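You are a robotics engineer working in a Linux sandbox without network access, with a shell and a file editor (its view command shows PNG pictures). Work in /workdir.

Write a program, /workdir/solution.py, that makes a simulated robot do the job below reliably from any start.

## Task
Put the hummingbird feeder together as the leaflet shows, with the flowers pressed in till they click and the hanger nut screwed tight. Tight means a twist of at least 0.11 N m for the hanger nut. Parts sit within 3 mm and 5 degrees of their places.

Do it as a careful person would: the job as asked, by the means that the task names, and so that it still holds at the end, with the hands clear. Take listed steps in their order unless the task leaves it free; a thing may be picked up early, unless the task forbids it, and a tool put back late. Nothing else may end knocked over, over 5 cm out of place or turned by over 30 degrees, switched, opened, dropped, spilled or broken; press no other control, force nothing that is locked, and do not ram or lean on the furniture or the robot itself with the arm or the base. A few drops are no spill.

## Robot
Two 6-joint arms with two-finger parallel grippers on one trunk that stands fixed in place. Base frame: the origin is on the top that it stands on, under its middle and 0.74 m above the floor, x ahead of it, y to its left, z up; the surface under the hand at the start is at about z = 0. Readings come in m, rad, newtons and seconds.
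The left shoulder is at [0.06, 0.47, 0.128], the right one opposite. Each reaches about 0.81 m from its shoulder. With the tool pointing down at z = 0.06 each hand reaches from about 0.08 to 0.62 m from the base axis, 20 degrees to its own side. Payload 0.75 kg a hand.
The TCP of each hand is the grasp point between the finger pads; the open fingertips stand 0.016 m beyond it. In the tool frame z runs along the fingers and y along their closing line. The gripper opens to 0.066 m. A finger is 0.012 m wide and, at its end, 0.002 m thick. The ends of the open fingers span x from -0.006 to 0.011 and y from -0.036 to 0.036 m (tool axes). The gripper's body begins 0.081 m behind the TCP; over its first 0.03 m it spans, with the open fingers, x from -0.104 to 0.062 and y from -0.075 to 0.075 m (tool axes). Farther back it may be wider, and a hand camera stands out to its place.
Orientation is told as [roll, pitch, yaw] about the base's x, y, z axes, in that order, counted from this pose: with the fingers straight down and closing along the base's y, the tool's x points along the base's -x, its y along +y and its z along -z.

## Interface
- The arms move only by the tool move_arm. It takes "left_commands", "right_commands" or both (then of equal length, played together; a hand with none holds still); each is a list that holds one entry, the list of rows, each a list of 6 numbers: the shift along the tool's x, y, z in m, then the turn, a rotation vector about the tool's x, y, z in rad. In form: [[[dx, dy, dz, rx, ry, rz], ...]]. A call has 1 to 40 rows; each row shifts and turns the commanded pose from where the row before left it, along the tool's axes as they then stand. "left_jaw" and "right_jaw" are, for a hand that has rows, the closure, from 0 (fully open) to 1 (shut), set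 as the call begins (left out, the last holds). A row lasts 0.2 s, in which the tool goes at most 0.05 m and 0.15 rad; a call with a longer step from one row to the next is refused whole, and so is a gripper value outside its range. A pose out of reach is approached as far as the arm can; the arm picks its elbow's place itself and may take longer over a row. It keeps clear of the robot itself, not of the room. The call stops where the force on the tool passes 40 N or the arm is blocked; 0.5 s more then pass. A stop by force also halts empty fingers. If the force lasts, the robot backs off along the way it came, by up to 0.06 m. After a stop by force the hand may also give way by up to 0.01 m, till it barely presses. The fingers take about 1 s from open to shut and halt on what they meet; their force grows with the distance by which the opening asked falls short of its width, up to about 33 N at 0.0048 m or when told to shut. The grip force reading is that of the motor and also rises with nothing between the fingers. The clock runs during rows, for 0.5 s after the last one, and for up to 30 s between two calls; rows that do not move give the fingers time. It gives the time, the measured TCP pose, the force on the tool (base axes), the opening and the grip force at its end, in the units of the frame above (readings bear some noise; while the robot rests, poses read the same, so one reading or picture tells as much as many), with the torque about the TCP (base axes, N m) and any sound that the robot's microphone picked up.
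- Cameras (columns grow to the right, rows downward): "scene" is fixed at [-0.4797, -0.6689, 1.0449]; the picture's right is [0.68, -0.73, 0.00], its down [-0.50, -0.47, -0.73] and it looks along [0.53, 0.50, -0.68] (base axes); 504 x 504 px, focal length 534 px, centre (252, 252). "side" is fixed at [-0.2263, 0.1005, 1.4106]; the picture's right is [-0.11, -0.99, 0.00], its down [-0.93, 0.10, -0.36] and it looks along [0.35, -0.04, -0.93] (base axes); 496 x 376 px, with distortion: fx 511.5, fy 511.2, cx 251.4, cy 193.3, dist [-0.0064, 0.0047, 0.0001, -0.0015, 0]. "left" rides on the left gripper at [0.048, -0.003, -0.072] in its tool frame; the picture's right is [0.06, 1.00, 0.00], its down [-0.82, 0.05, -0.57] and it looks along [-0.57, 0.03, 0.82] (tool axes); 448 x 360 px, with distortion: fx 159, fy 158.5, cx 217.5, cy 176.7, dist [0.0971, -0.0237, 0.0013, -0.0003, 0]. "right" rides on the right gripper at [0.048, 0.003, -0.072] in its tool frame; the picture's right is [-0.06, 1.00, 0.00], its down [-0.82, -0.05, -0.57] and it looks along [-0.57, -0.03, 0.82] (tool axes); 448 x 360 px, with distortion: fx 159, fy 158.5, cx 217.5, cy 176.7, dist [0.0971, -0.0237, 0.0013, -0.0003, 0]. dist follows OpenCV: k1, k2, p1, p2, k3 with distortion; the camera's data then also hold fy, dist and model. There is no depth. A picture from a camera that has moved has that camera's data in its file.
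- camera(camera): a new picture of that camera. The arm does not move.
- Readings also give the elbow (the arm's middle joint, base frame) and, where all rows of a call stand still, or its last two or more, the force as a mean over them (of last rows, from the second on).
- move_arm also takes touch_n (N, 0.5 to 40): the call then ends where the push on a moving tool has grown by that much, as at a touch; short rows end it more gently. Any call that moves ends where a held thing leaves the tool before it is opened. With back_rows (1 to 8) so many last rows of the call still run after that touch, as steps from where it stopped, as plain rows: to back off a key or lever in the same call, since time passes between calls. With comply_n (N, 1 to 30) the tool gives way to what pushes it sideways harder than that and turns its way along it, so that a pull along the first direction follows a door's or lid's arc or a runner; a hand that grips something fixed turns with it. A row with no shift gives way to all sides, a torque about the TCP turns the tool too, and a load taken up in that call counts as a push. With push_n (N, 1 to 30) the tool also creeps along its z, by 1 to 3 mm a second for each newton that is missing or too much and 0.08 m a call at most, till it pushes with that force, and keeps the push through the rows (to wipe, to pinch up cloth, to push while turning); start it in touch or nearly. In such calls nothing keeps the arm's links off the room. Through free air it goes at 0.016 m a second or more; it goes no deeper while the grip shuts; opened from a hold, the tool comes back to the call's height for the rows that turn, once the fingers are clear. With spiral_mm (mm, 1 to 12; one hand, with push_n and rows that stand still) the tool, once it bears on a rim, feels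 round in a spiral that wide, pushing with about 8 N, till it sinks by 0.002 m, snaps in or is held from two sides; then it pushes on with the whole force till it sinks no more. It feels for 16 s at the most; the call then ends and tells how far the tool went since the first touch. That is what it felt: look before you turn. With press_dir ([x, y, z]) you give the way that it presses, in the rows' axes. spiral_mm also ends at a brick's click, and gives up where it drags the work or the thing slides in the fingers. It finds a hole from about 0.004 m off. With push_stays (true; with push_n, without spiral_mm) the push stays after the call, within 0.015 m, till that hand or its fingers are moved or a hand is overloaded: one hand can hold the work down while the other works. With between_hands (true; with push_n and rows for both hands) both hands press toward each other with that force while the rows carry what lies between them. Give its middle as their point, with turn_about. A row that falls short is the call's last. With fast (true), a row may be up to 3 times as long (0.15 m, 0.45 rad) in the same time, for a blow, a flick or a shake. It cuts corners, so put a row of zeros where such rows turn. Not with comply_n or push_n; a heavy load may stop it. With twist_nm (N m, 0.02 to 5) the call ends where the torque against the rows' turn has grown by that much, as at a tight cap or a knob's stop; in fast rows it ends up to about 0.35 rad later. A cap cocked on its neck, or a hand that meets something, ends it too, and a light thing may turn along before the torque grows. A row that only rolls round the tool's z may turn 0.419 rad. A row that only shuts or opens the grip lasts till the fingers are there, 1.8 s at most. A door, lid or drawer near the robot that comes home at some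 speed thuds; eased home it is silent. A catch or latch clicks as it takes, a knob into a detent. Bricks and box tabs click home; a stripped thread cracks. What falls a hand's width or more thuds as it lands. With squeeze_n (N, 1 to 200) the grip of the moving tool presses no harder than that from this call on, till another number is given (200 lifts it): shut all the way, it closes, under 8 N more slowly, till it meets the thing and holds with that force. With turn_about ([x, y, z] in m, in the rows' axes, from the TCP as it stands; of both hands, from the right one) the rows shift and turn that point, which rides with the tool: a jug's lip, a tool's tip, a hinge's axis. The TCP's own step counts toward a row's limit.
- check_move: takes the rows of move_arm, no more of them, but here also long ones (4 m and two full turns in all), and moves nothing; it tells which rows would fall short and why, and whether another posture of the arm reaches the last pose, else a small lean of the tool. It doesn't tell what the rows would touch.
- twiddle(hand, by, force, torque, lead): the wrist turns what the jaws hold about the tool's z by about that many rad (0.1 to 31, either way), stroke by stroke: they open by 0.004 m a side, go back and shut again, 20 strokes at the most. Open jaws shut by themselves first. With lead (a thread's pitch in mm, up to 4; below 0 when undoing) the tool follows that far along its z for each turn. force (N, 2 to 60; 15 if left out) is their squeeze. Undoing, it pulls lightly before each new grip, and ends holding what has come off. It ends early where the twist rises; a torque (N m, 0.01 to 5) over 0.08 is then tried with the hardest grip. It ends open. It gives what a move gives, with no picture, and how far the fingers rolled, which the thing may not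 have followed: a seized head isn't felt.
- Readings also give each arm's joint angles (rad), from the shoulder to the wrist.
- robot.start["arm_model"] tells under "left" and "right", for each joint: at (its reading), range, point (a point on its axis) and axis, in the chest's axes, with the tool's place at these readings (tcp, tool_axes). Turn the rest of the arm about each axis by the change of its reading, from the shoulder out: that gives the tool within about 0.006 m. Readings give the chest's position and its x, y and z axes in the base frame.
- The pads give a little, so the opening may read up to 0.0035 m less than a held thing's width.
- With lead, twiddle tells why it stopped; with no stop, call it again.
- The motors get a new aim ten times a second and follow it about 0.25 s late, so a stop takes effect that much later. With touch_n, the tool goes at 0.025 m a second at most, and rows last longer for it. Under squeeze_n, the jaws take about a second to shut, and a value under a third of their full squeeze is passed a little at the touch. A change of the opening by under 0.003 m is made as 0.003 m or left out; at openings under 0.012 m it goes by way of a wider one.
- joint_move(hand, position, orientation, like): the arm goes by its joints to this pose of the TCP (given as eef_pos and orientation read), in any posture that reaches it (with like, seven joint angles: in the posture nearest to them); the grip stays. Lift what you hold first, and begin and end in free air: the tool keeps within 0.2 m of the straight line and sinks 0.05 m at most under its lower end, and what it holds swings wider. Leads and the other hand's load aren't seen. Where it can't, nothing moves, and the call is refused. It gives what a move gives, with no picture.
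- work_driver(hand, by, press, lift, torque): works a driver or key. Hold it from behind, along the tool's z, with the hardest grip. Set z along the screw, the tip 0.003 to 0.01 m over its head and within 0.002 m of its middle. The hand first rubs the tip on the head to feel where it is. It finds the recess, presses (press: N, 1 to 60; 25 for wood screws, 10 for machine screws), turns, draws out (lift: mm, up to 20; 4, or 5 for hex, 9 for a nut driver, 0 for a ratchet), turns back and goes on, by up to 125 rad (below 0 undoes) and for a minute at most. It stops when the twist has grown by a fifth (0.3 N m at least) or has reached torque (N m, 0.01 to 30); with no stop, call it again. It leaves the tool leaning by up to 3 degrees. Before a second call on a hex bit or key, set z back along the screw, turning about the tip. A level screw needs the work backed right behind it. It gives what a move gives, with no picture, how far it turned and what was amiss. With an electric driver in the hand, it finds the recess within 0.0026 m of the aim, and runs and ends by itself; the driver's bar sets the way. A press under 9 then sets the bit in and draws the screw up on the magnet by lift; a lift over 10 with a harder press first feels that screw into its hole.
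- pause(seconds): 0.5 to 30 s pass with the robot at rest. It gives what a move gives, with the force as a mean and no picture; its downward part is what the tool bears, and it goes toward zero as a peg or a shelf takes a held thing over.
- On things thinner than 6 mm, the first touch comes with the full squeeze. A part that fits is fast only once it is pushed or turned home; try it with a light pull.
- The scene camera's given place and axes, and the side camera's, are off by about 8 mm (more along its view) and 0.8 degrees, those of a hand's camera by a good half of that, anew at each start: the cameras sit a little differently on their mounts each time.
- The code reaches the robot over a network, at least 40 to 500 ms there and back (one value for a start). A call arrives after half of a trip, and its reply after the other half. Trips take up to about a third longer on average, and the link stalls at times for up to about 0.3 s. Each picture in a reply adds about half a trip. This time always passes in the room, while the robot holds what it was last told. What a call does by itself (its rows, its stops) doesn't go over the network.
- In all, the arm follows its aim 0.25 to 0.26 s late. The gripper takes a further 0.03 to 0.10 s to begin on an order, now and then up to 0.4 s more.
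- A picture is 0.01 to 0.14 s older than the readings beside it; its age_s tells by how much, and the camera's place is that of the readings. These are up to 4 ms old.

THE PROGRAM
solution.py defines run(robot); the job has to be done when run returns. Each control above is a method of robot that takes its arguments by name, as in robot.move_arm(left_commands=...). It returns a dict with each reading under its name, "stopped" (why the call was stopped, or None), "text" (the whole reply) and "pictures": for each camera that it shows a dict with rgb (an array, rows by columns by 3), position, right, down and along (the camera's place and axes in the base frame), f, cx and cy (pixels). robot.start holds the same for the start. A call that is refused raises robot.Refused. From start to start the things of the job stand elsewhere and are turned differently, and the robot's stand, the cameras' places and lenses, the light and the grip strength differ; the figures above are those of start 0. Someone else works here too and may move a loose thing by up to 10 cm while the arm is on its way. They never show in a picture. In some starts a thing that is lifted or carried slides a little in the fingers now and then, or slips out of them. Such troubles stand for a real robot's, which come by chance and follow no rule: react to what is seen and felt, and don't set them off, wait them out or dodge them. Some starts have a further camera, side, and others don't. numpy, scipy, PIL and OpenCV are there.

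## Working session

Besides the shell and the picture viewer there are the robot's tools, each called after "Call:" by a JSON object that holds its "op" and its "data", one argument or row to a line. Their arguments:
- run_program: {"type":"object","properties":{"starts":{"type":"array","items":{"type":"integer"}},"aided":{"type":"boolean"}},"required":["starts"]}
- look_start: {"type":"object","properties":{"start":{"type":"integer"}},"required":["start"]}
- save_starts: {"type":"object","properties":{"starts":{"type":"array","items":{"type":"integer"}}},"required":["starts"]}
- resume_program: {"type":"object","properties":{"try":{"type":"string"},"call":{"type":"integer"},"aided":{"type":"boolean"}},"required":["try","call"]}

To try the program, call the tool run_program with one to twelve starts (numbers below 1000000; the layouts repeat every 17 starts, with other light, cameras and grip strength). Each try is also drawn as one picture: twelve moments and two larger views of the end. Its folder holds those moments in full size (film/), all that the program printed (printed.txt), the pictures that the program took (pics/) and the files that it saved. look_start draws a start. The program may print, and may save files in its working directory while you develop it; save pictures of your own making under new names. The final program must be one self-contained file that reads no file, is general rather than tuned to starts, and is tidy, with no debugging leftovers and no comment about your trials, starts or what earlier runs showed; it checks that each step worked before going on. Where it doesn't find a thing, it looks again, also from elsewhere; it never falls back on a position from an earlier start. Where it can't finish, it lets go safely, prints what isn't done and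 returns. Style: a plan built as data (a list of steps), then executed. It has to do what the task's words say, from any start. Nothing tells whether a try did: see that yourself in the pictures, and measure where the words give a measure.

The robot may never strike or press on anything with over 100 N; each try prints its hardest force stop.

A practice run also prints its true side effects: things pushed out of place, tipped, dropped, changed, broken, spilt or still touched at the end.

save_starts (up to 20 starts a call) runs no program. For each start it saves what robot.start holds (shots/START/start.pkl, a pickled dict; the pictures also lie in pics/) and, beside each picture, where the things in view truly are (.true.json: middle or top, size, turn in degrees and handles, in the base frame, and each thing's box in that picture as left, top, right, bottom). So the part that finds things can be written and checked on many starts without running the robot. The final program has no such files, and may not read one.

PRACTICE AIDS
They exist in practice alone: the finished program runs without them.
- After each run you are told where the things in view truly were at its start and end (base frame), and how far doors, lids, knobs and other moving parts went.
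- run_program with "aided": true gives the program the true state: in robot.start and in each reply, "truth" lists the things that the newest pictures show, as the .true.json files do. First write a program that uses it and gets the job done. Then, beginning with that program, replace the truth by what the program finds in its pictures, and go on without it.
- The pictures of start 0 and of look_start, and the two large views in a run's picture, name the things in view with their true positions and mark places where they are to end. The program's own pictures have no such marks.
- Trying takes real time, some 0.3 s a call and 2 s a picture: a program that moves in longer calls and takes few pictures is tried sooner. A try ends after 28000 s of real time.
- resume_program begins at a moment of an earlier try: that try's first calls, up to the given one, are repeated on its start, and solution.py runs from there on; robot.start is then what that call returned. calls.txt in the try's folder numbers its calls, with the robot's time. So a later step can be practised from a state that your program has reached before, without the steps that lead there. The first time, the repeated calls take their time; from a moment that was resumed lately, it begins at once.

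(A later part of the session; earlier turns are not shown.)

```bash
cd /workdir/dev/src; cat 30*.py 31*.py 40*.py
```

```text
class Shape:
    """A part as a union of solids of revolution about its z, with round marks and straight bars; sizes are in mm."""

    def __init__(self, colour, solids, marks=(), bars=(), loose=(), rests=(), five=False):
        self.colour, self.five = colour, five
        faces, corners = [], []
        for centre, profile, hue in solids:
            profile = np.array(profile, float) * MM
            first = len(faces)
            for k, a in enumerate(profile):
                faces.append((*np.multiply(centre, MM), *a, *profile[(k + 1) % len(profile)], hue))
                corners.append((first + (k - 1) % len(profile), first + k))
        faces, self.corners = np.array(faces), np.array(corners)
        self.centre, self.a, self.b, self.hue = faces[:, :2], faces[:, 2:4], faces[:, 4:6], faces[:, 6].astype(int)
        self.length = np.linalg.norm(self.b - self.a, axis=1)
        self.run = unit(self.b - self.a)
        self.normal = self.run[:, ::-1] * [1, -1]
        self.marks, self.bars = marks, np.array(bars, float).reshape(-1, 7) * MM
        self.loose = np.array(loose, float).reshape(-1, 2) * MM
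        self.rests = [turn(1, tilt * DEG) @ turn(2, FIFTH / 2 * (tilt > 0)) for tilt in rests]
        swept = [np.array(profile, float) * MM + np.outer([r > 0 for r, _ in profile], [np.linalg.norm(centre) * MM, 0])
                 for centre, profile, _ in solids] + [self.loose] * (len(loose) > 0)
        self.radius, self.height = np.concatenate(swept).max(0)
        self.middle = UP * min(self.height / 2, 0.045)
        around = heading(np.arange(20) * np.pi / 10)
        rims = [np.r_[c, z] + r * around for c, (r, z) in zip(self.centre, self.a)]
        self.hull = np.concatenate(rims + [UP * z + r * around for r, z in self.loose])
        self.size = np.linalg.norm(self.hull - self.middle, axis=1).max()
        inside = np.zeros((int((self.height + 2 * GRID_REACH) / GRID), int((self.radius + GRID_REACH) / GRID)), np.uint8)
        for profile in swept:
            cv2.fillPoly(inside, [np.int32(np.round((profile + [0, GRID_REACH]) / GRID))], 1)
        self.field = GRID * np.subtract(*(cv2.distanceTransform(m, cv2.DIST_L2, 0) for m in (1 - inside, inside)))

    def distance(self, X):
        """Signed distance of points from the part, as if it were spun about its axis."""
        row = np.clip((X[..., 2] + GRID_REACH) / GRID + 0.5, 0, len(self.field) - 1).astype(int)
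        column = np.minimum(np.hypot(X[..., 0], X[..., 1]) / GRID + 0.5, self.field.shape[1] - 1).astype(int)
        return self.field[row, column]

    def resting(self, place, R):
        """The pose in which the part, turned by R, lies on the table with its middle over a place."""
        return pose(np.r_[place[:2] - (R @ self.middle)[:2], -(self.hull @ R[2]).min()], R)

    def cast(self, eye, rays):
        """Distance along each unit ray from the eye to the surface (inf for a miss)."""
        o = eye[:2] - self.centre
        nr, nz = self.normal.T
        h, dz = (self.normal * self.a).sum(1) - nz * eye[2], rays[:, 2:]
        A = nr ** 2 * (1 - dz ** 2) - (nz * dz) ** 2
        B = nr ** 2 * (rays[:, :2] @ o.T) + h * nz * dz
        D = B * B - A * (nr ** 2 * (o ** 2).sum(1) - h * h)
        root = np.sqrt(np.maximum(D, 0))
        A = np.where(np.abs(A) < 1e-12, 1e-12, A)
        best = np.full(len(rays), np.inf)
        for t in ((-B - root) / A, (-B + root) / A):
            r = np.hypot(o[:, 0] + t * rays[:, :1], o[:, 1] + t * rays[:, 1:2]) - self.a[:, 0]
            z = eye[2] + t * dz - self.a[:, 1]
            along = r * self.run[:, 0] + z * self.run[:, 1]
            hit = (t > 0) & (along >= 0) & (along <= self.length) & (np.abs(r * nr + z * nz) < 2e-5)
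            best = np.minimum(best, np.where(hit, t, np.inf).min(1))
        return best

    def edges(self, eye, focal):
        """Edge points in view from the eye: place, outward direction, kind, hue and whether they show the spin."""
        pixel = np.linalg.norm(eye - self.middle) / focal
        spacing = max(2 * pixel, self.radius / 22)
        found = []

        def circle(centre, r, z):
            count = int(np.clip(2 * np.pi * r / spacing, 12, 140))
            out = heading(np.arange(count) * 2 * np.pi / count)
            return np.r_[centre, z] + out * r, out

        def add(P, tangent, hint, kind, hue, centre):
            rows = np.empty((len(P), 12))
            rows[:, :3], rows[:, 3:6], rows[:, 6:9], rows[:, 9], rows[:, 10:] = P, tangent, hint, kind, (hue, np.any(centre))
            found.append(rows)

        for i, j in self.corners:
            (r, z), n, m = self.a[j], self.normal[i], self.normal[j]
            if r == 0 or n[0] * m[1] - n[1] * m[0] <= 0:
                continue
            P, out = circle(self.centre[j], r, z)
            back = unit(eye - P)
            front = [(out * back).sum(1) * v[0] + back[:, 2] * v[1] for v in (n, m)]
            contour = (front[0] > 0) != (front[1] > 0)
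            keep = contour | ((np.minimum(*front) > 0.25) & (n @ m < 0.3))
            add(P[keep], out[keep][:, [1, 0, 2]] * [-1, 1, 0], out[keep] * (n + m)[0] + UP * (n + m)[1],
                np.where(contour, STEP, CREASE)[keep], self.hue[j], self.centre[j])
        for j in np.nonzero((self.normal[:, 0] > 0.05) & (self.length > 2 * pixel))[0]:
            o, (nr, nz) = eye[:2] - self.centre[j], self.normal[j]
            cosine = (nr * self.a[j, 0] - nz * (eye[2] - self.a[j, 1])) / (nr * np.linalg.norm(o) + 1e-9)
            count = int(self.length[j] / spacing) + 1
            rz = self.a[j] + np.outer((np.arange(count) + 0.5) / count, self.b[j] - self.a[j])
            for sign in (-1, 1) if abs(cosine) < 1 else ():
                out = heading(azimuth(o) + sign * np.arccos(cosine))
                add(np.r_[self.centre[j], 0] + rz[:, :1] * out + rz[:, 1:] * UP, self.run[j, 0] * out + self.run[j, 1] * UP,
                    nr * out + nz * UP, STEP, self.hue[j], self.centre[j])
        for centre, r, z, kind, hue in self.marks:
            P, out = circle(np.multiply(centre, MM), r * MM, z * MM)
            if (eye[2] - z * MM) * (z - 0.5) > 0 and r * MM > 1.2 * pixel:
                add(P, out[:, [1, 0, 2]] * [-1, 1, 0], out, kind, hue, centre)
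        for bar in self.bars:
            P = np.linspace(bar[:3], bar[3:6], 4)
            side = unit(np.cross(bar[3:6] - bar[:3], P - eye))
            for sign in (-1, 1):
                add(P + sign * side * bar[6], bar[3:6] - bar[:3], sign * side, STEP, self.colour, True)
        found = np.concatenate(found)
        P, (kind, hue, spun) = found[:, :3], found[:, 9:].T.astype(int)
        side = unit(np.cross(found[:, 3:6], P - eye))
        side *= np.where((side * found[:, 6:9]).sum(1) < 0, -1, 1)[:, None]
        depth = np.linalg.norm(P - eye, axis=1)
        near, far = (self.cast(eye, unit(P + side * (depth * px / focal)[:, None] - eye)) for px in (0.3, 2.0))
        seen = (near > depth - 1.5 * MM) & (far > depth - 3 * MM - 3 * pixel)
        if len(self.loose):
            to_loop = UP * self.loose[:, 1].mean() - eye
            seen &= np.linalg.norm(np.cross(unit(P - eye), to_loop), axis=1) > self.loose[:, 0].max()
        kind = np.where((kind == STEP) & np.isinf(far), OUTLINE, kind)
        return P[seen], side[seen], kind[seen], hue[seen], spun[seen] > 0


def hoop(radius, z, thickness):
    """Profile of a round wire bent to a ring."""
    steps = (np.arange(12) + 0.5) * np.pi / 6
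    return np.c_[radius + 1.02 * thickness * np.cos(steps), z + 1.02 * thickness * np.sin(steps)]


def fivefold(radius):
    return [radius * heading(k * FIFTH)[:2] for k in range(5)]


AXIS = (0, 0)
SHAPES = {
    'basin': Shape(RED, [
        (AXIS, [(0, 0), (66, 0), (67.4, 2.5), (67.7, 27.2), (64, 27), (64, 4), (7.7, 4), (7.7, 20), (5.5, 23), (0, 23)], RED),
        (AXIS, hoop(89.8, 17.1, 3.1), RED),
        (AXIS, [(0, 23), (2.8, 23), (2.8, 193.6), (2, 194.8), (0, 194.8)], BRASS)],
        bars=[(*a, 17.2, *b, 17.2, 2.9) for a, b in zip(fivefold(71), fivefold(84))], rests=[0], five=True),
    'cover': Shape(RED, [
        (AXIS, [(3.85, 7.3), (58, 7.3), (58, 0), (63, 0), (63, 7.3), (68.7, 7.3), (68.5, 12.5), (28.1, 13), (27.8, 26.6),
                (26.2, 27), (26.2, 13), (3.85, 13)], RED)],
        marks=[(c, 4.25, 13, HOLE, RED) for c in fivefold(48)] + [(AXIS, 3.85, 13, HOLE, RED)], rests=[0, 180], five=True),
    'tube': Shape(CLEAR, [(AXIS, [(22, 0), (24.7, 0), (25.1, 85.2), (22, 85.2)], CLEAR)], rests=[0, 90]),
    'stopper': Shape(WHITE, [(AXIS, [(3.65, 0), (21.5, 0), (21.5, 7.5), (27, 7.5), (27.05, 17), (3.65, 17)], WHITE)],
                     marks=[(AXIS, 3.65, 17, HOLE, WHITE)], rests=[0, 180]),
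    'shade': Shape(GREEN, [
        (AXIS, [(3.65, 15), (12, 15), (75.1, 0.6), (75.1, 3.1), (45, 13.6), (13.6, 21.5), (13.7, 41.1), (3.65, 41.1)], GREEN)],
        marks=[(AXIS, 3.65, 41.1, HOLE, GREEN)], rests=[0]),
    'moat': Shape(BLUE, [
        (AXIS, [(3.65, 0), (21.2, 0), (21.9, 19.3), (19, 19.3), (19, 3), (7.4, 3), (7.7, 22.1), (3.65, 22.1)], BLUE)],
        marks=[(AXIS, 3.65, 22.1, HOLE, BLUE)], rests=[0, 90, 180]),
    'flower': Shape(YELLOW, [(c, [(0, 16.8), (5.5, 16.8), (5.65, 24.4), (0, 24.4)], YELLOW) for c in fivefold(7.8)] + [
        (AXIS, [(0, 0), (2.5, 0), (3.5, 1.8), (3.5, 17), (5, 17), (5, 24.3), (0, 24.3)], YELLOW)],
        marks=[(AXIS, 4.7, 24.6, OUTLINE, WHITE)], rests=[0, 60, 180, 90], five=True),
    'nut': Shape(BRASS, [(AXIS, [(0, 0), (13.8, 0), (13.9, 15), (10.5, 18.5), (0, 18.5)], BRASS)],
                 loose=[(0, 18), (7, 20), (10, 27), (7, 35), (0, 37)], rests=[90, 0]),
}


# ---------------------------------------------------------------- pictures

TABLE_LOW, TABLE_HIGH = np.array([-0.08, -0.62]), np.array([0.7, 0.62])


def ramp(x, low, high):
    return np.clip((x - low) / (high - low), 0, 1)


def sample(image, uv):
    flat = np.ascontiguousarray(uv, np.float32).reshape(-1, uv.shape[-2], 2)
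    out = cv2.remap(image, flat, None, cv2.INTER_LINEAR, borderMode=cv2.BORDER_REPLICATE)
    return out.reshape(uv.shape[:-1] + image.shape[2:])


def disc(size):
    return cv2.getStructuringElement(cv2.MORPH_ELLIPSE, (size, size))


def on_table(P):
    return ((P[..., :2] > TABLE_LOW) & (P[..., :2] < TABLE_HIGH)).all(-1)


def at_height(camera, rays, z):
    """Where rays in the camera's frame meet a level plane; those that miss it land far off."""
    rays = rays @ rot(camera).T
    return pos(camera) + rays * ((z - pos(camera)[2]) / np.minimum(rays[..., 2:], -1e-3))


def told_pose(data):
    return pose(data['position'], Rotation.from_matrix(np.array([data['right'], data['down'], data['along']]).T).as_matrix())


class Lens:
    """A camera's optics, and the table's tint as that camera renders it."""

    def __init__(self, data):
        self.size = np.array(data['rgb'].shape[1::-1])
        self.focal = np.array([data['f'], data.get('fy', data['f'])], float)
        self.centre = np.array([data['cx'], data['cy']], float)
        self.dist = np.array(data.get('dist', np.zeros(5)), float)
        self.grid = self.rays(np.dstack(np.meshgrid(*(np.arange(0, n, 4) for n in self.size))))
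        self.tints = []

    def project(self, X):
        """Pixels of points in the camera's frame; those outside the lens's field land far off."""
        x, y = (np.clip(X[..., k] / np.maximum(X[..., 2], 1e-6), -9, 9) for k in (0, 1))
        r2 = np.minimum(x * x + y * y, 3.6)
        k1, k2, p1, p2, k3 = self.dist
        gain = 1 + r2 * (k1 + r2 * (k2 + r2 * k3))
        bent = np.stack([x * gain + 2 * p1 * x * y + p2 * (r2 + 2 * x * x), y * gain + p1 * (r2 + 2 * y * y) + 2 * p2 * x * y], -1)
        return bent * self.focal + self.centre

    def slopes(self, X):
        """How the pixels move with the points."""
        return np.stack([self.project(X + step) - self.project(X - step) for step in np.eye(3) * 1e-5], -1) / 2e-5

    def rays(self, uv):
        uv = np.asarray(uv, float)
        flat = np.concatenate([(uv - self.centre) / self.focal, np.ones(uv.shape[:-1] + (1,))], -1)
        for _ in range(10):
            flat[..., :2] += 0.85 * (uv - self.project(flat)) / self.focal
        return unit(flat)

    def inside(self, uv, margin=3):
        return ((uv >= margin) & (uv <= self.size - 1 - margin)).all(-1)


class Picture:
    """A picture with a map for each part colour, judged against the table's, and a map of what the robot hides."""

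    def __init__(self, rgb, lens, camera):
        self.rgb, self.lens = rgb.astype(np.float32), lens
        soft = cv2.GaussianBlur(self.rgb, (0, 0), 0.6)
        wood = self.wood(soft, camera)
        r, g, b = np.moveaxis(np.log(soft * (np.mean(wood) / wood) + 0.07 * np.mean(wood)), -1, 0).astype(np.float32)
        warm, gold = r - g, g - b
        self.light = np.log(soft.mean(-1) / np.mean(wood) + 0.02).astype(np.float32)
        self.pale, self.rust = -gold - warm, warm - 0.25 * self.light
        lit = ramp(self.light, -2.2, -1.5)
        self.maps = {
            RED: ramp(warm, 0.12, 0.5) * ramp(warm - gold, 0.1, 0.5) * lit,
            YELLOW: ramp(gold, 0.12, 0.5) * ramp(gold - warm, 0.05, 0.4) * lit,
            BRASS: ramp(gold, 0.08, 0.38) * ramp(gold + 0.5 * warm, 0.05, 0.3) * ramp(gold - 0.3 * warm, 0.0, 0.15) * lit,
            GREEN: ramp(-warm, 0.2, 0.45) * ramp(gold - 0.6 * warm, -0.02, 0.18) * lit,
            BLUE: ramp(-warm, 0.2, 0.45) * ramp(-gold, 0.35, 0.65),
            WHITE: ramp(self.pale, 0.15, 0.4) * ramp(self.light, -0.35, 0.1) * ramp(warm, -0.6, -0.45),
            CLEAR: ramp(self.pale, 0.05, 0.35) * ramp(self.light, -0.45, -0.05) * ramp(warm, -0.6, -0.45),
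        }
        self.blocked = self.robot_mask()

    def wood(self, soft, camera):
        pixels = soft[::4, ::4][on_table(at_height(camera, self.lens.grid, 0.0))]
        pixels = pixels[(pixels.max(1) > 70) & (pixels.max(1) < 250)]
        tint = -np.diff(np.log(pixels + 1), axis=1)
        usual = np.median(self.lens.tints, 0) if self.lens.tints else np.array([0.22, 0.33])
        for window in (0.12, 0.08) if self.lens.tints else (0.3, 0.15, 0.08):
            alike = (np.abs(tint - usual) < window).all(1)
            if alike.sum() < 300:
                return 130 * np.exp([usual[0], 0, -usual[1]])
            usual = np.median(tint[alike], 0)
        self.lens.tints.append(usual)
        return np.median(pixels[alike, 1]) * np.exp([usual[0], 0, -usual[1]])

    def robot_mask(self):
        """The robot is what is dark, without colour and reaches in from the picture's border."""
        r, g, b = np.moveaxis(cv2.GaussianBlur(self.rgb, (0, 0), 1.0), -1, 0)
        dark = (np.maximum.reduce([r, g, b]) < 64) & (b < 1.6 * r + 7) & (g < 1.35 * r + 7) & (r < 1.6 * g + 7) & (g < 2 * b + 7)
        labels = cv2.connectedComponents(cv2.morphologyEx(dark.astype(np.uint8), cv2.MORPH_OPEN, disc(5)))[1]
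        rim = np.r_[labels[0], labels[-1], labels[:, 0], labels[:, -1]]
        return cv2.dilate(np.isin(labels, rim[rim > 0]).astype(np.uint8), disc(7)).astype(np.float32)

    def toned(self, colour, where):
        """Whether a patch as a whole has the colour's tone: yellow or brass, clear plastic or pale wood."""
        rust, pale, light = (np.median(values[where]) for values in (self.rust, self.pale, self.light))
        return {YELLOW: rust < 0.1, BRASS: rust > 0.07, CLEAR: pale > 0.25, WHITE: pale > 0.27 and light > 0.25}.get(colour, True)

    def free(self, uv):
        return self.lens.inside(uv) & (sample(self.blocked, uv) < 0.3)

    def find_edges(self, uv, normal, kind, hue, reach):
        """How far along each normal the picture's edge lies, and how clear it is (0 where none is found)."""
        steps = np.arange(-2 * reach - 6, 2 * reach + 6.5) / 2
        line = uv[:, None] + normal[:, None] * steps[:, None]
        side = normal[:, None, ::-1] * [0.8, -0.8]
        colour = (sample(self.rgb, line) + sample(self.rgb, line + side) + sample(self.rgb, line - side)) / 3
        slope = colour[:, 2:] - colour[:, :-2]
        strength = np.linalg.norm(slope, axis=-1)[:, 3:-3]
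        contrast = strength / (np.linalg.norm(colour[:, 4:-4], axis=-1) + 40)
        inner, outer = np.zeros((2,) + strength.shape)
        for h in np.unique(hue):
            score = sample(self.maps[h], line[hue == h])
            inner[hue == h] = np.maximum.reduce([score[:, :-8], score[:, 1:-7], score[:, 2:-6]])
            outer[hue == h] = np.minimum(score[:, 7:-1], score[:, 8:])
        gate = np.select([kind[:, None] == OUTLINE, kind[:, None] == HOLE],
                         [ramp(inner - outer, 0.1, 0.6), (slope.sum(-1)[:, 3:-3] > 0) * ramp(outer, 0.05, 0.4)],
                         ramp(inner, 0.15, 0.5))
        steps = steps[5:-5]
        peak = (strength[:, 1:-1] >= strength[:, :-2]) & (strength[:, 1:-1] > strength[:, 2:])
        merit = (gate * ramp(contrast, 0.015, 0.14) * (1 + contrast))[:, 1:-1] * peak
        best = np.argmax(merit * np.exp(-0.5 * (steps / (0.6 * reach + 0.5)) ** 2), 1)
        rows = np.arange(len(uv))
        before, at, after = (strength[rows, best + k] for k in range(3))
        offset = steps[best] + np.clip(0.25 * (before - after) / np.minimum(before - 2 * at + after, -1e-6), -0.25, 0.25)
        return offset, np.minimum(merit[rows, best], 1) * self.free(uv + normal * offset[:, None])
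```

```bash
cd /workdir/dev/src; cat 45*.py 50*.py
```

```text
class Match:
    """A shape fitted to a picture's edges, from a guess of its pose in the camera's frame and that guess's covariance.

    `x` is the nudge of the guess that fits best; `H` and `g` are the picture's evidence on it in information form.
    `support` is the share of the outline that was found, `view` the share that could be seen at all.
    """

    def __init__(self, picture, shape, guess, prior, others=()):
        self.picture, self.shape, self.guess, self.prior, self.others = picture, shape, guess, prior, others
        self.x, self.H, self.g = np.zeros(6), np.zeros((6, 6)), np.zeros(6)
        self.support = self.spin_support = self.view = self.count = 0
        self.pixel = np.linalg.norm(apply(guess, shape.middle)) / picture.lens.focal[0]

    @property
    def pose(self):
        return nudged(self.guess, self.x)

    def lay_out(self):
        """Picks the edge points that the camera should see; false if they are too few."""
        T, lens = self.pose, self.picture.lens
        X, side, kind, hue, spun = self.shape.edges(pos(inv(T)), lens.focal[0])
        telling = kind <= HOLE
        if telling.sum() < 6:
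            return False
        C = apply(T, X)
        keep = self.picture.free(lens.project(C))
        depth = np.linalg.norm(C, axis=1)
        beside = unit(C + side @ rot(T).T * (1.5 * depth / lens.focal[0])[:, None])
        for other, at in self.others:
            near = keep & (np.linalg.norm(np.cross(beside, apply(at, other.middle)), axis=1) < other.size)
            if near.any():
                hit = other.cast(pos(inv(at)), beside[near] @ rot(at))
                keep[near] = hit > depth[near] - 3 * MM - 3 * self.pixel
                alike = np.isfinite(hit) & ((other.colour == self.shape.colour) | (self.shape.colour == CLEAR))
                kind[near] = np.where(alike & (kind[near] == OUTLINE), STEP, kind[near])
        self.view = keep[telling].mean()
        self.points, self.side, self.kind, self.hue, self.spun = (v[keep] for v in (X, side, kind, hue, spun))
        self.count = (self.kind <= HOLE).sum()
        return self.count >= 8

    def linearise(self):
        T, lens = self.pose, self.picture.lens
        C, side = apply(T, self.points), self.side @ rot(T).T
        slopes = lens.slopes(C)
        normal = unit((slopes @ np.cross(side, C)[..., None])[:, ::-1, 0] * [1, -1])
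        pull = (normal[:, None] @ slopes)[:, 0]
        sign = np.sign((pull * side).sum(1))[:, None]
        self.uv, self.normal = lens.project(C), normal * sign
        self.J = np.c_[pull, np.cross(C - pos(T), pull)] * sign

    def slide(self):
        """Finds the shape's colour by sliding its outline about; gives what is left of the covariance."""
        centre = apply(self.pose, self.shape.middle)
        slope = self.picture.lens.slopes(centre)
        J = np.c_[slope, np.cross(centre - pos(self.pose), slope)]
        S = J @ self.prior @ J.T + np.eye(2)
        reach = min(3.2 * np.sqrt(np.linalg.eigvalsh(S)[1]), 70)
        pick = np.nonzero((self.kind == OUTLINE) & (self.hue == self.shape.colour))[0]
        if reach < 5 or len(pick) < 8:
            return self.prior
        pick = pick[::len(pick) // 70 + 1]
        step = max(reach / 24, 1)
        shifts = np.dstack(np.meshgrid(*[np.arange(-reach, reach, step)] * 2)).reshape(-1, 2)
        unlikely = (shifts @ np.linalg.inv(S) * shifts).sum(1)
        shifts, unlikely = shifts[unlikely < 11], unlikely[unlikely < 11]
        colour = cv2.GaussianBlur(self.picture.maps[self.shape.colour], (0, 0), 0.5 * step + 0.3)
        at, across = self.uv[pick] + shifts[:, None], self.normal[pick] * (1 + 0.5 * step)
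        score = ((sample(colour, at - across) - sample(colour, at + across)) * self.picture.free(at)).mean(1)
        gain = self.prior @ J.T @ np.linalg.inv(S)
        self.x = gain @ shifts[np.argmax(score - 0.008 * unlikely)]
        return self.prior - gain @ J @ self.prior

    def measure(self, reach):
        self.linearise()
        self.offset, self.clear = self.picture.find_edges(self.uv, self.normal, self.kind, self.hue, reach)
        found = (self.clear > 0.25) & (np.abs(self.offset) < np.clip(0.7 * MM / self.pixel, 0.9, 1.5))
        self.support = found[self.kind <= HOLE].mean()
        self.spin_support = found[self.spun].sum() / max(self.spun.sum(), 8)

    def solve(self, reach):
        """One robust step; two further unknowns take up the blur's swelling of outlines and holes."""
        A = np.c_[self.J, self.kind == OUTLINE, self.kind == HOLE]
        target, rest = self.offset + self.J @ self.x, self.offset
        trust = self.clear * np.where(self.kind <= HOLE, 1, 0.5) * min(1, 60 / len(A)) / 0.4 ** 2
        for scale in (reach, 0.4 * reach, 0.25 * reach):
            weight = trust / (1 + (rest / scale) ** 2)
            H, g = A.T @ (A * weight[:, None]) + np.diag([0] * 6 + [16, 8]), A.T @ (weight * target)
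            share = H[:6, 6:] @ np.linalg.inv(H[6:, 6:])
            self.H, self.g = H[:6, :6] - share @ H[6:, :6], g[:6] - share @ g[6:]
            self.x = self.prior @ np.linalg.solve(self.H @ self.prior + np.eye(6), self.g)
            rest = target - A @ np.r_[self.x, np.linalg.solve(H[6:, 6:], g[6:] - H[6:, :6] @ self.x)]

    def fit(self):
        if not self.lay_out():
            return self
        self.linearise()
        left = self.slide()
        reach = int(np.clip(2.5 * np.sqrt((self.J @ left * self.J).sum(1).mean()) + 1, 2, 9))
        for k, now in enumerate([r for r in (9, 6, 4, 3) if r <= reach + 1] + [2, 2]):
            if k % 2 == 0 and self.x.any() and not self.lay_out():
                self.support = 0
                return self
            self.measure(now)
            self.solve(now)
        self.measure(2)
        return self

    def spin(self):
        """The turn about its own axis at which a fivefold shape's features lie best."""
        def score(angle):
            trial = Match(self.picture, self.shape, self.pose @ pose(R=turn(2, angle)), self.prior, self.others)
            if not trial.lay_out():
                return 0
            trial.measure(4)
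            return (trial.clear * np.exp(-(trial.offset / 2.5) ** 2))[trial.spun].sum() / max(trial.spun.sum(), 8)

        return max(np.arange(0, FIFTH, FIFTH / (16 if self.shape.radius > 0.03 else 6)), key=score)

    def filled(self):
        """How well the fitted shape and its colour cover each other, from 0 to 1."""
        T, lens, shape = self.pose, self.picture.lens, self.shape
        centre = apply(T, shape.middle)
        steps = np.linspace(-1, 1, 22) * min(shape.size, 1.3 * shape.radius if shape.five else 1)
        rays = unit(centre + np.dstack(np.meshgrid(steps, steps)).reshape(-1, 2) @ facing(centre)[:, :2].T)
        rays = rays[self.picture.free(lens.project(rays))]
        if not len(rays):
            return 0
        colour = sample(self.picture.maps[shape.colour], lens.project(rays)) > 0.25
        body = allowed = np.isfinite(shape.cast(pos(inv(T)), rays @ rot(T)))
        if len(shape.loose):
            loop = apply(T, UP * shape.loose[:, 1].mean())
            allowed = body | (np.linalg.norm(np.cross(rays, loop), axis=1) < shape.loose[:, 0].max() + self.pixel)
        stray = (colour & ~allowed).sum()
        return min(1.0, 1.25 * (colour & body).sum() / max(body.sum() + 1.5 * stray, 1))

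    def blur(self):
        """Covariance of what the shape's model leaves open, however sharp the picture."""
        centre = apply(self.pose, self.shape.middle)
        across = 0.1 * MM + 0.1 * self.pixel
        return spread([across, across, across + 0.003 * np.linalg.norm(centre)], 0.2 * MM / self.shape.radius, facing(centre))


# ---------------------------------------------------------------- what is where

PART_KINDS = ['basin', 'cover', 'shade', 'stopper', 'moat', 'tube', 'nut'] + ['flower'] * 5
STATES = 2 * 24 + 6 * len(PART_KINDS)
JOINT_PLAY = 0.0008


class Rig:
    """An arm as it truly stands: offsets and play of its joints, and how its camera and its base are seated."""

    def __init__(self, hand, start, first):
        self.hand, self.index = hand, np.arange(first, first + 24)
        self.shoulder = np.round(np.add(start['arm_model'][hand]['point'][1], start['chest position']), 3)
        self.offset, self.play, self.seat, self.base = np.zeros(6), np.zeros(6), pose(), pose(self.shoulder)
        self.lens = Lens(start['pictures'][hand])
        self.q, self.opening = read_joints(start, hand), start[hand + '_grip_width']
        self.mounts = []
        self.note_mount(read_tool(start, hand), told_pose(start['pictures'][hand]))

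    def note_mount(self, tool, camera):
        self.mounts.append(inv(tool) @ camera)
        mounts = np.array(self.mounts)
        self.mount = pose(np.median(pos(mounts), 0), Rotation.from_matrix(rot(mounts)).mean().as_matrix())

    def read(self, tool):
        self.q = solve_joints(self.shoulder, tool, self.q)

    def chain(self, q):
        points, axes, T = linkage(np.zeros(3), q + self.offset)
        return apply(self.base, points), axes @ rot(self.base).T, self.base @ T

    def joints_for(self, T, like=None):
        """The joint readings at which the tool truly has these poses."""
        return solve_joints(np.zeros(3), inv(self.base) @ T, None if like is None else like + self.offset) - self.offset

    def world(self):
        return self.chain(self.q + self.play)[2]

    def eye(self):
        return self.seat @ self.mount

    def camera(self):
        return self.world() @ self.eye()

    def jacobian(self, camera=False):
        points, axes, T = self.chain(self.q + self.play)
        J, joints = np.zeros((6, STATES)), twists(axes, points)
        J[:, self.index] = np.c_[joints, joints, nudges(T, pos(T @ self.seat)) * camera, nudges(pose(), pos(self.base))]
        return J

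    def correct(self, x):
        self.offset, self.play = self.offset + x[:6], self.play + x[6:12]
        self.seat, self.base = nudged(self.seat, x[12:18]), nudged(self.base, x[18:])


class Thing:
    """A part. Its pose is relative to its holder: the table (None), a Rig, or the Thing that it is fitted to."""

    def __init__(self, kind, first):
        self.kind, self.shape, self.index = kind, SHAPES[kind], np.arange(first, first + 6)
        self.holder = self.local = self.match = None
        self.sightings = self.misses = 0
        self.done = False

    @property
    def known(self):
        return self.local is not None

    @property
    def sure(self):
        return self.known and not self.misses

    def frame(self):
        return pose() if self.holder is None else self.holder.world()

    def world(self):
        return self.frame() @ self.local

    def place(self):
        return apply(self.world(), self.shape.middle)

    def jacobian(self):
        J = np.zeros((6, STATES)) if self.holder is None else self.holder.jacobian()
        J[:, self.index] = nudges(self.frame(), pos(self.world()))
        return J

    def correct(self, x):
        if self.known:
            self.local = nudged(self.local, x)

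    def slack(self):
        """Covariance of a small move that may have happened unseen."""
        if self.holder is None:
            return table_spread(self.shape, rot(self.local), 3 * MM, 0.12)
        if isinstance(self.holder, Rig):
            return spread([2 * MM, 1 * MM, 2 * MM], [0.03, 0.08, 0.03])
        return spread([0.4 * MM, 0.4 * MM, 2 * MM], [0.01, 0.01, 0.1])


def table_spread(shape, R, shift, spin):
    """Covariance for a part that rests on the table."""
    level = R[2, 2] > 0.98
    lean = 0.001 if level and shape.radius > 0.02 else 0.015 if level else 0.04
    return spread([shift, shift, 0.15 * MM if level else 0.6 * MM], [lean, lean, spin])


class World:
    """A Kalman filter over both arms' errors and all parts' poses."""

    def __init__(self, start):
        self.rigs = {hand: Rig(hand, start, 24 * k) for k, hand in enumerate(HANDS)}
        self.things = [Thing(kind, 48 + 6 * k) for k, kind in enumerate(PART_KINDS)]
        self.fixtures = {}
        rig = [0.03, 0.02, 0.02, 0.06, 0.04, 0.02] + [JOINT_PLAY] * 6 + np.repeat([0.004, 0.009, 0.003, 0.006], 3).tolist()
        self.P = np.diag(np.r_[rig, rig, np.zeros(STATES - 48)] ** 2)

    def all_of(self, kind):
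        return [thing for thing in self.things if thing.kind == kind]

    def __getitem__(self, kind):
        return self.all_of(kind)[0]

    def known(self):
        return [thing for thing in self.things if thing.known]

    def reset(self, index, covariance):
        self.P[index], self.P[:, index] = 0, 0
        self.P[np.ix_(index, index)] = covariance

    def loosen(self, thing, covariance):
        self.P[np.ix_(thing.index, thing.index)] += covariance

    def put(self, thing, holder, T, covariance):
        """Gives a part a new holder and a new pose in the base frame."""
        thing.holder, thing.misses = holder, 0
        thing.local = inv(thing.frame()) @ T
        self.reset(thing.index, covariance)

    def relative(self, rig, thing):
        """A part's pose in a hand camera's frame, and how it changes with the filter's states."""
        camera, T = rig.camera(), thing.world()
        J = thing.jacobian() - rig.jacobian(camera=True)
        return inv(camera) @ T, np.r_[rot(camera).T @ (J[:3] + np.cross(J[3:].T, pos(T)).T), rot(camera).T @ J[3:]]

    def surprise(self, J, match):
        """How unlikely a match is by the filter's lights, as a squared number of deviations."""
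        S = J @ self.P @ J.T + match.blur()
        x = S @ np.linalg.solve(match.H @ S + np.eye(6), match.g)
        return x @ np.linalg.solve(S, x) + (x - match.x) @ match.H @ (x - match.x)

    def update(self, J, H, g, blur):
        PJ = self.P @ J.T
        mix = np.linalg.inv(H @ (J @ PJ + blur) + np.eye(6))
        x = PJ @ mix @ g
        self.P -= PJ @ mix @ H @ PJ.T
        self.P = (self.P + self.P.T) / 2
        for item in list(self.rigs.values()) + self.things:
            item.correct(x[item.index])

    def in_front(self, rig, but=None):
        """The other parts, as seen from a hand's camera."""
        back = inv(rig.camera())
        return [(thing.shape, back @ thing.world()) for thing in self.things if thing.sure and thing is not but]

    def observe(self, rig, data):
        """Takes in a hand camera's picture: follows the known parts, then looks for the others."""
        rig.read(told_pose(data) @ inv(rig.mount))
        rig.play = np.zeros(6)
        self.reset(rig.index[6:12], np.eye(6) * JOINT_PLAY ** 2)
        picture = Picture(data['rgb'], rig.lens, rig.camera())
        for thing in self.things:
            thing.match = None
        for thing in sorted(self.known(), key=lambda t: (t.misses, -min(t.sightings, 3))):
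            self.follow(rig, picture, thing)
        self.discover(rig, picture)
        return picture

    def follow(self, rig, picture, thing):
        guess, J = self.relative(rig, thing)
        centre = apply(guess, thing.shape.middle)
        far = np.linalg.norm(centre)
        if centre[2] < 0.35 * far - thing.shape.size or far > 0.33 + 7 * thing.shape.radius:
            return
        own, others = J[:, thing.index], self.in_front(rig, thing)
        prior = J @ self.P @ J.T + own @ thing.slack() @ own.T
        match = Match(picture, thing.shape, guess, prior, others).fit()
        if thing.shape.five and match.support > 0.4 and match.spin_support < 0.5 and abs(axis_of(thing.world())[2]) > 0.9:
            spin = match.spin()
            better = Match(picture, thing.shape, guess @ pose(R=turn(2, spin)), prior, others).fit()
            if better.spin_support > max(match.spin_support + 0.2, 0.5):
                match, thing.local = better, thing.local @ pose(R=turn(2, spin))
                self.loosen(thing, spread(0, [0, 0, 0.2], rot(thing.local)))
        if match.support < 0.55:
            thing.misses += match.view > 0.6 and match.count > 14
            return
        if match.view < 0.25 and match.count < 40:
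            return
        if self.surprise(J, match) > 30:
            self.loosen(thing, 4 * thing.slack())
        self.accept(rig, thing, match, J)

    def accept(self, rig, thing, match, J):
        self.update(J, match.H, match.g, match.blur())
        thing.match, thing.misses = match, 0
        thing.sightings += 1

    def identify(self, rig, picture, shape, place, others):
        """Tries the ways in which a part can lie on the table about a place; gives the best match."""
        camera = rig.camera()
        axes, matches = np.kron(np.eye(2), rot(camera).T), []

        def attempt(R, about, shift, spin):
            prior = axes @ table_spread(shape, R, shift, spin) @ axes.T + spread(1.5 * MM, 0.015)
            match = Match(picture, shape, inv(camera) @ shape.resting(about, R), prior + self.doubt(rig, place), others).fit()
            match.merit = match.support * match.filled() if match.view > 0.45 else 0
            matches.append(match)
            return match

        for rest in shape.rests:
            if abs(rest[2, 2]) < 0.98:
                for angle in np.arange(8) * np.pi / 4:
                    attempt(turn(2, angle) @ rest, place, 0.3 * shape.radius, 0.3)
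                continue
            first = attempt(rest, place, 0.3 * shape.radius, 0.05)
            if shape.five and first.support > 0.25:
                T = camera @ first.pose
                attempt(turn(2, azimuth(T[:3, 0]) - azimuth(rest[:, 0])) @ rest @ turn(2, first.spin()),
                        apply(T, shape.middle), 0.1 * shape.radius, 0.1).merit *= 1.1
            if max(match.merit for match in matches) > 0.8:
                break
        return max(matches, key=lambda match: match.merit)

    def doubt(self, rig, place):
        """Covariance that the arm's errors give to the table under a place, in the camera's frame."""
        camera, J = rig.camera(), rig.jacobian(camera=True)
        J = np.r_[J[:3] + np.cross(J[3:].T, place).T, J[3:]] * np.array([0, 0, 1, 1, 1, 0])[:, None]
        J = np.kron(np.eye(2), rot(camera).T) @ J
        return J @ self.P @ J.T

    def discover(self, rig, picture):
        """Looks for parts that are unknown or were missed among the patches of colour that nothing explains."""
        for kind in dict.fromkeys(thing.kind for thing in self.things if not thing.sure and thing.holder is None):
            shape = SHAPES[kind]
            for place in self.patches(rig, picture, shape):
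                wanted = [thing for thing in self.all_of(kind) if not thing.sure and thing.holder is None]
                if not wanted or any(np.linalg.norm(t.place() - place) < 0.7 * shape.radius for t in self.all_of(kind) if t.sure):
                    continue
                match = self.identify(rig, picture, shape, place, self.in_front(rig))
                if match.merit < 0.55:
                    continue
                thing = min(wanted, key=lambda t: np.linalg.norm(t.place() - place) if t.known else 0.04)
                T = rig.camera() @ match.guess
                self.put(thing, None, T, table_spread(shape, rot(T), 0.1, 0.5))
                thing.sightings = 0
                self.accept(rig, thing, match, self.relative(rig, thing)[1])

    def patches(self, rig, picture, shape):
        """Places on the table under unexplained patches of a shape's colour and of about its size."""
        camera, lens = rig.camera(), rig.lens
        mask = ((picture.maps[shape.colour] > 0.4) & (picture.blocked == 0)).astype(np.uint8)
        for other, at in self.in_front(rig):
            if other.colour == shape.colour or {other.colour, shape.colour} in ({WHITE, CLEAR}, {YELLOW, BRASS}):
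                blank(mask, lens, apply(at, other.hull[other.hull[:, 2] < 0.1]))
            if other.height > 0.1:
                blank(mask, lens, apply(at, np.concatenate([5 * MM * COMPASS + UP * z for z in np.arange(0.02, 0.21, 0.02)])))
        for name, fixture in self.fixtures.items():
            if name == 'leaflet' or shape.colour in (WHITE, CLEAR):
                blank(mask, lens, apply(inv(camera), fixture.outline()))
        mask = cv2.morphologyEx(cv2.morphologyEx(mask, cv2.MORPH_CLOSE, disc(3)), cv2.MORPH_OPEN, disc(3))
        _, labels, stats, centres = cv2.connectedComponentsWithStats(mask)
        places = []
        for label in 1 + np.argsort(-stats[1:, 4])[:25]:
            area, level = stats[label, 4], min(shape.middle[2], 0.02) if shape.five else shape.middle[2]
            place = at_height(camera, lens.rays(centres[label]), level)
            if area < 25 or not on_table(place) or np.linalg.norm(place - pos(camera)) > 0.35 + 6 * shape.radius:
                continue
            hull = apply(inv(camera), shape.hull[shape.hull[:, 2] < 0.1] + place * [1, 1, 0])
            share = area / cv2.contourArea(cv2.convexHull(np.float32(lens.project(hull))))
            if 0.25 < share < 1.8 and picture.toned(shape.colour, labels == label):
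                places.append(place)
        return places[:7]


def blank(mask, lens, points):
    """Clears what the hull of some points in the camera's frame covers of a mask."""
    points = points[points[:, 2] > 0.2 * np.linalg.norm(points, axis=1)]
    if len(points) > 2:
        hull = cv2.convexHull(np.int32(np.round(lens.project(points))))
        cv2.fillConvexPoly(mask, hull, 0)
        cv2.polylines(mask, [hull], True, 0, 3)
```

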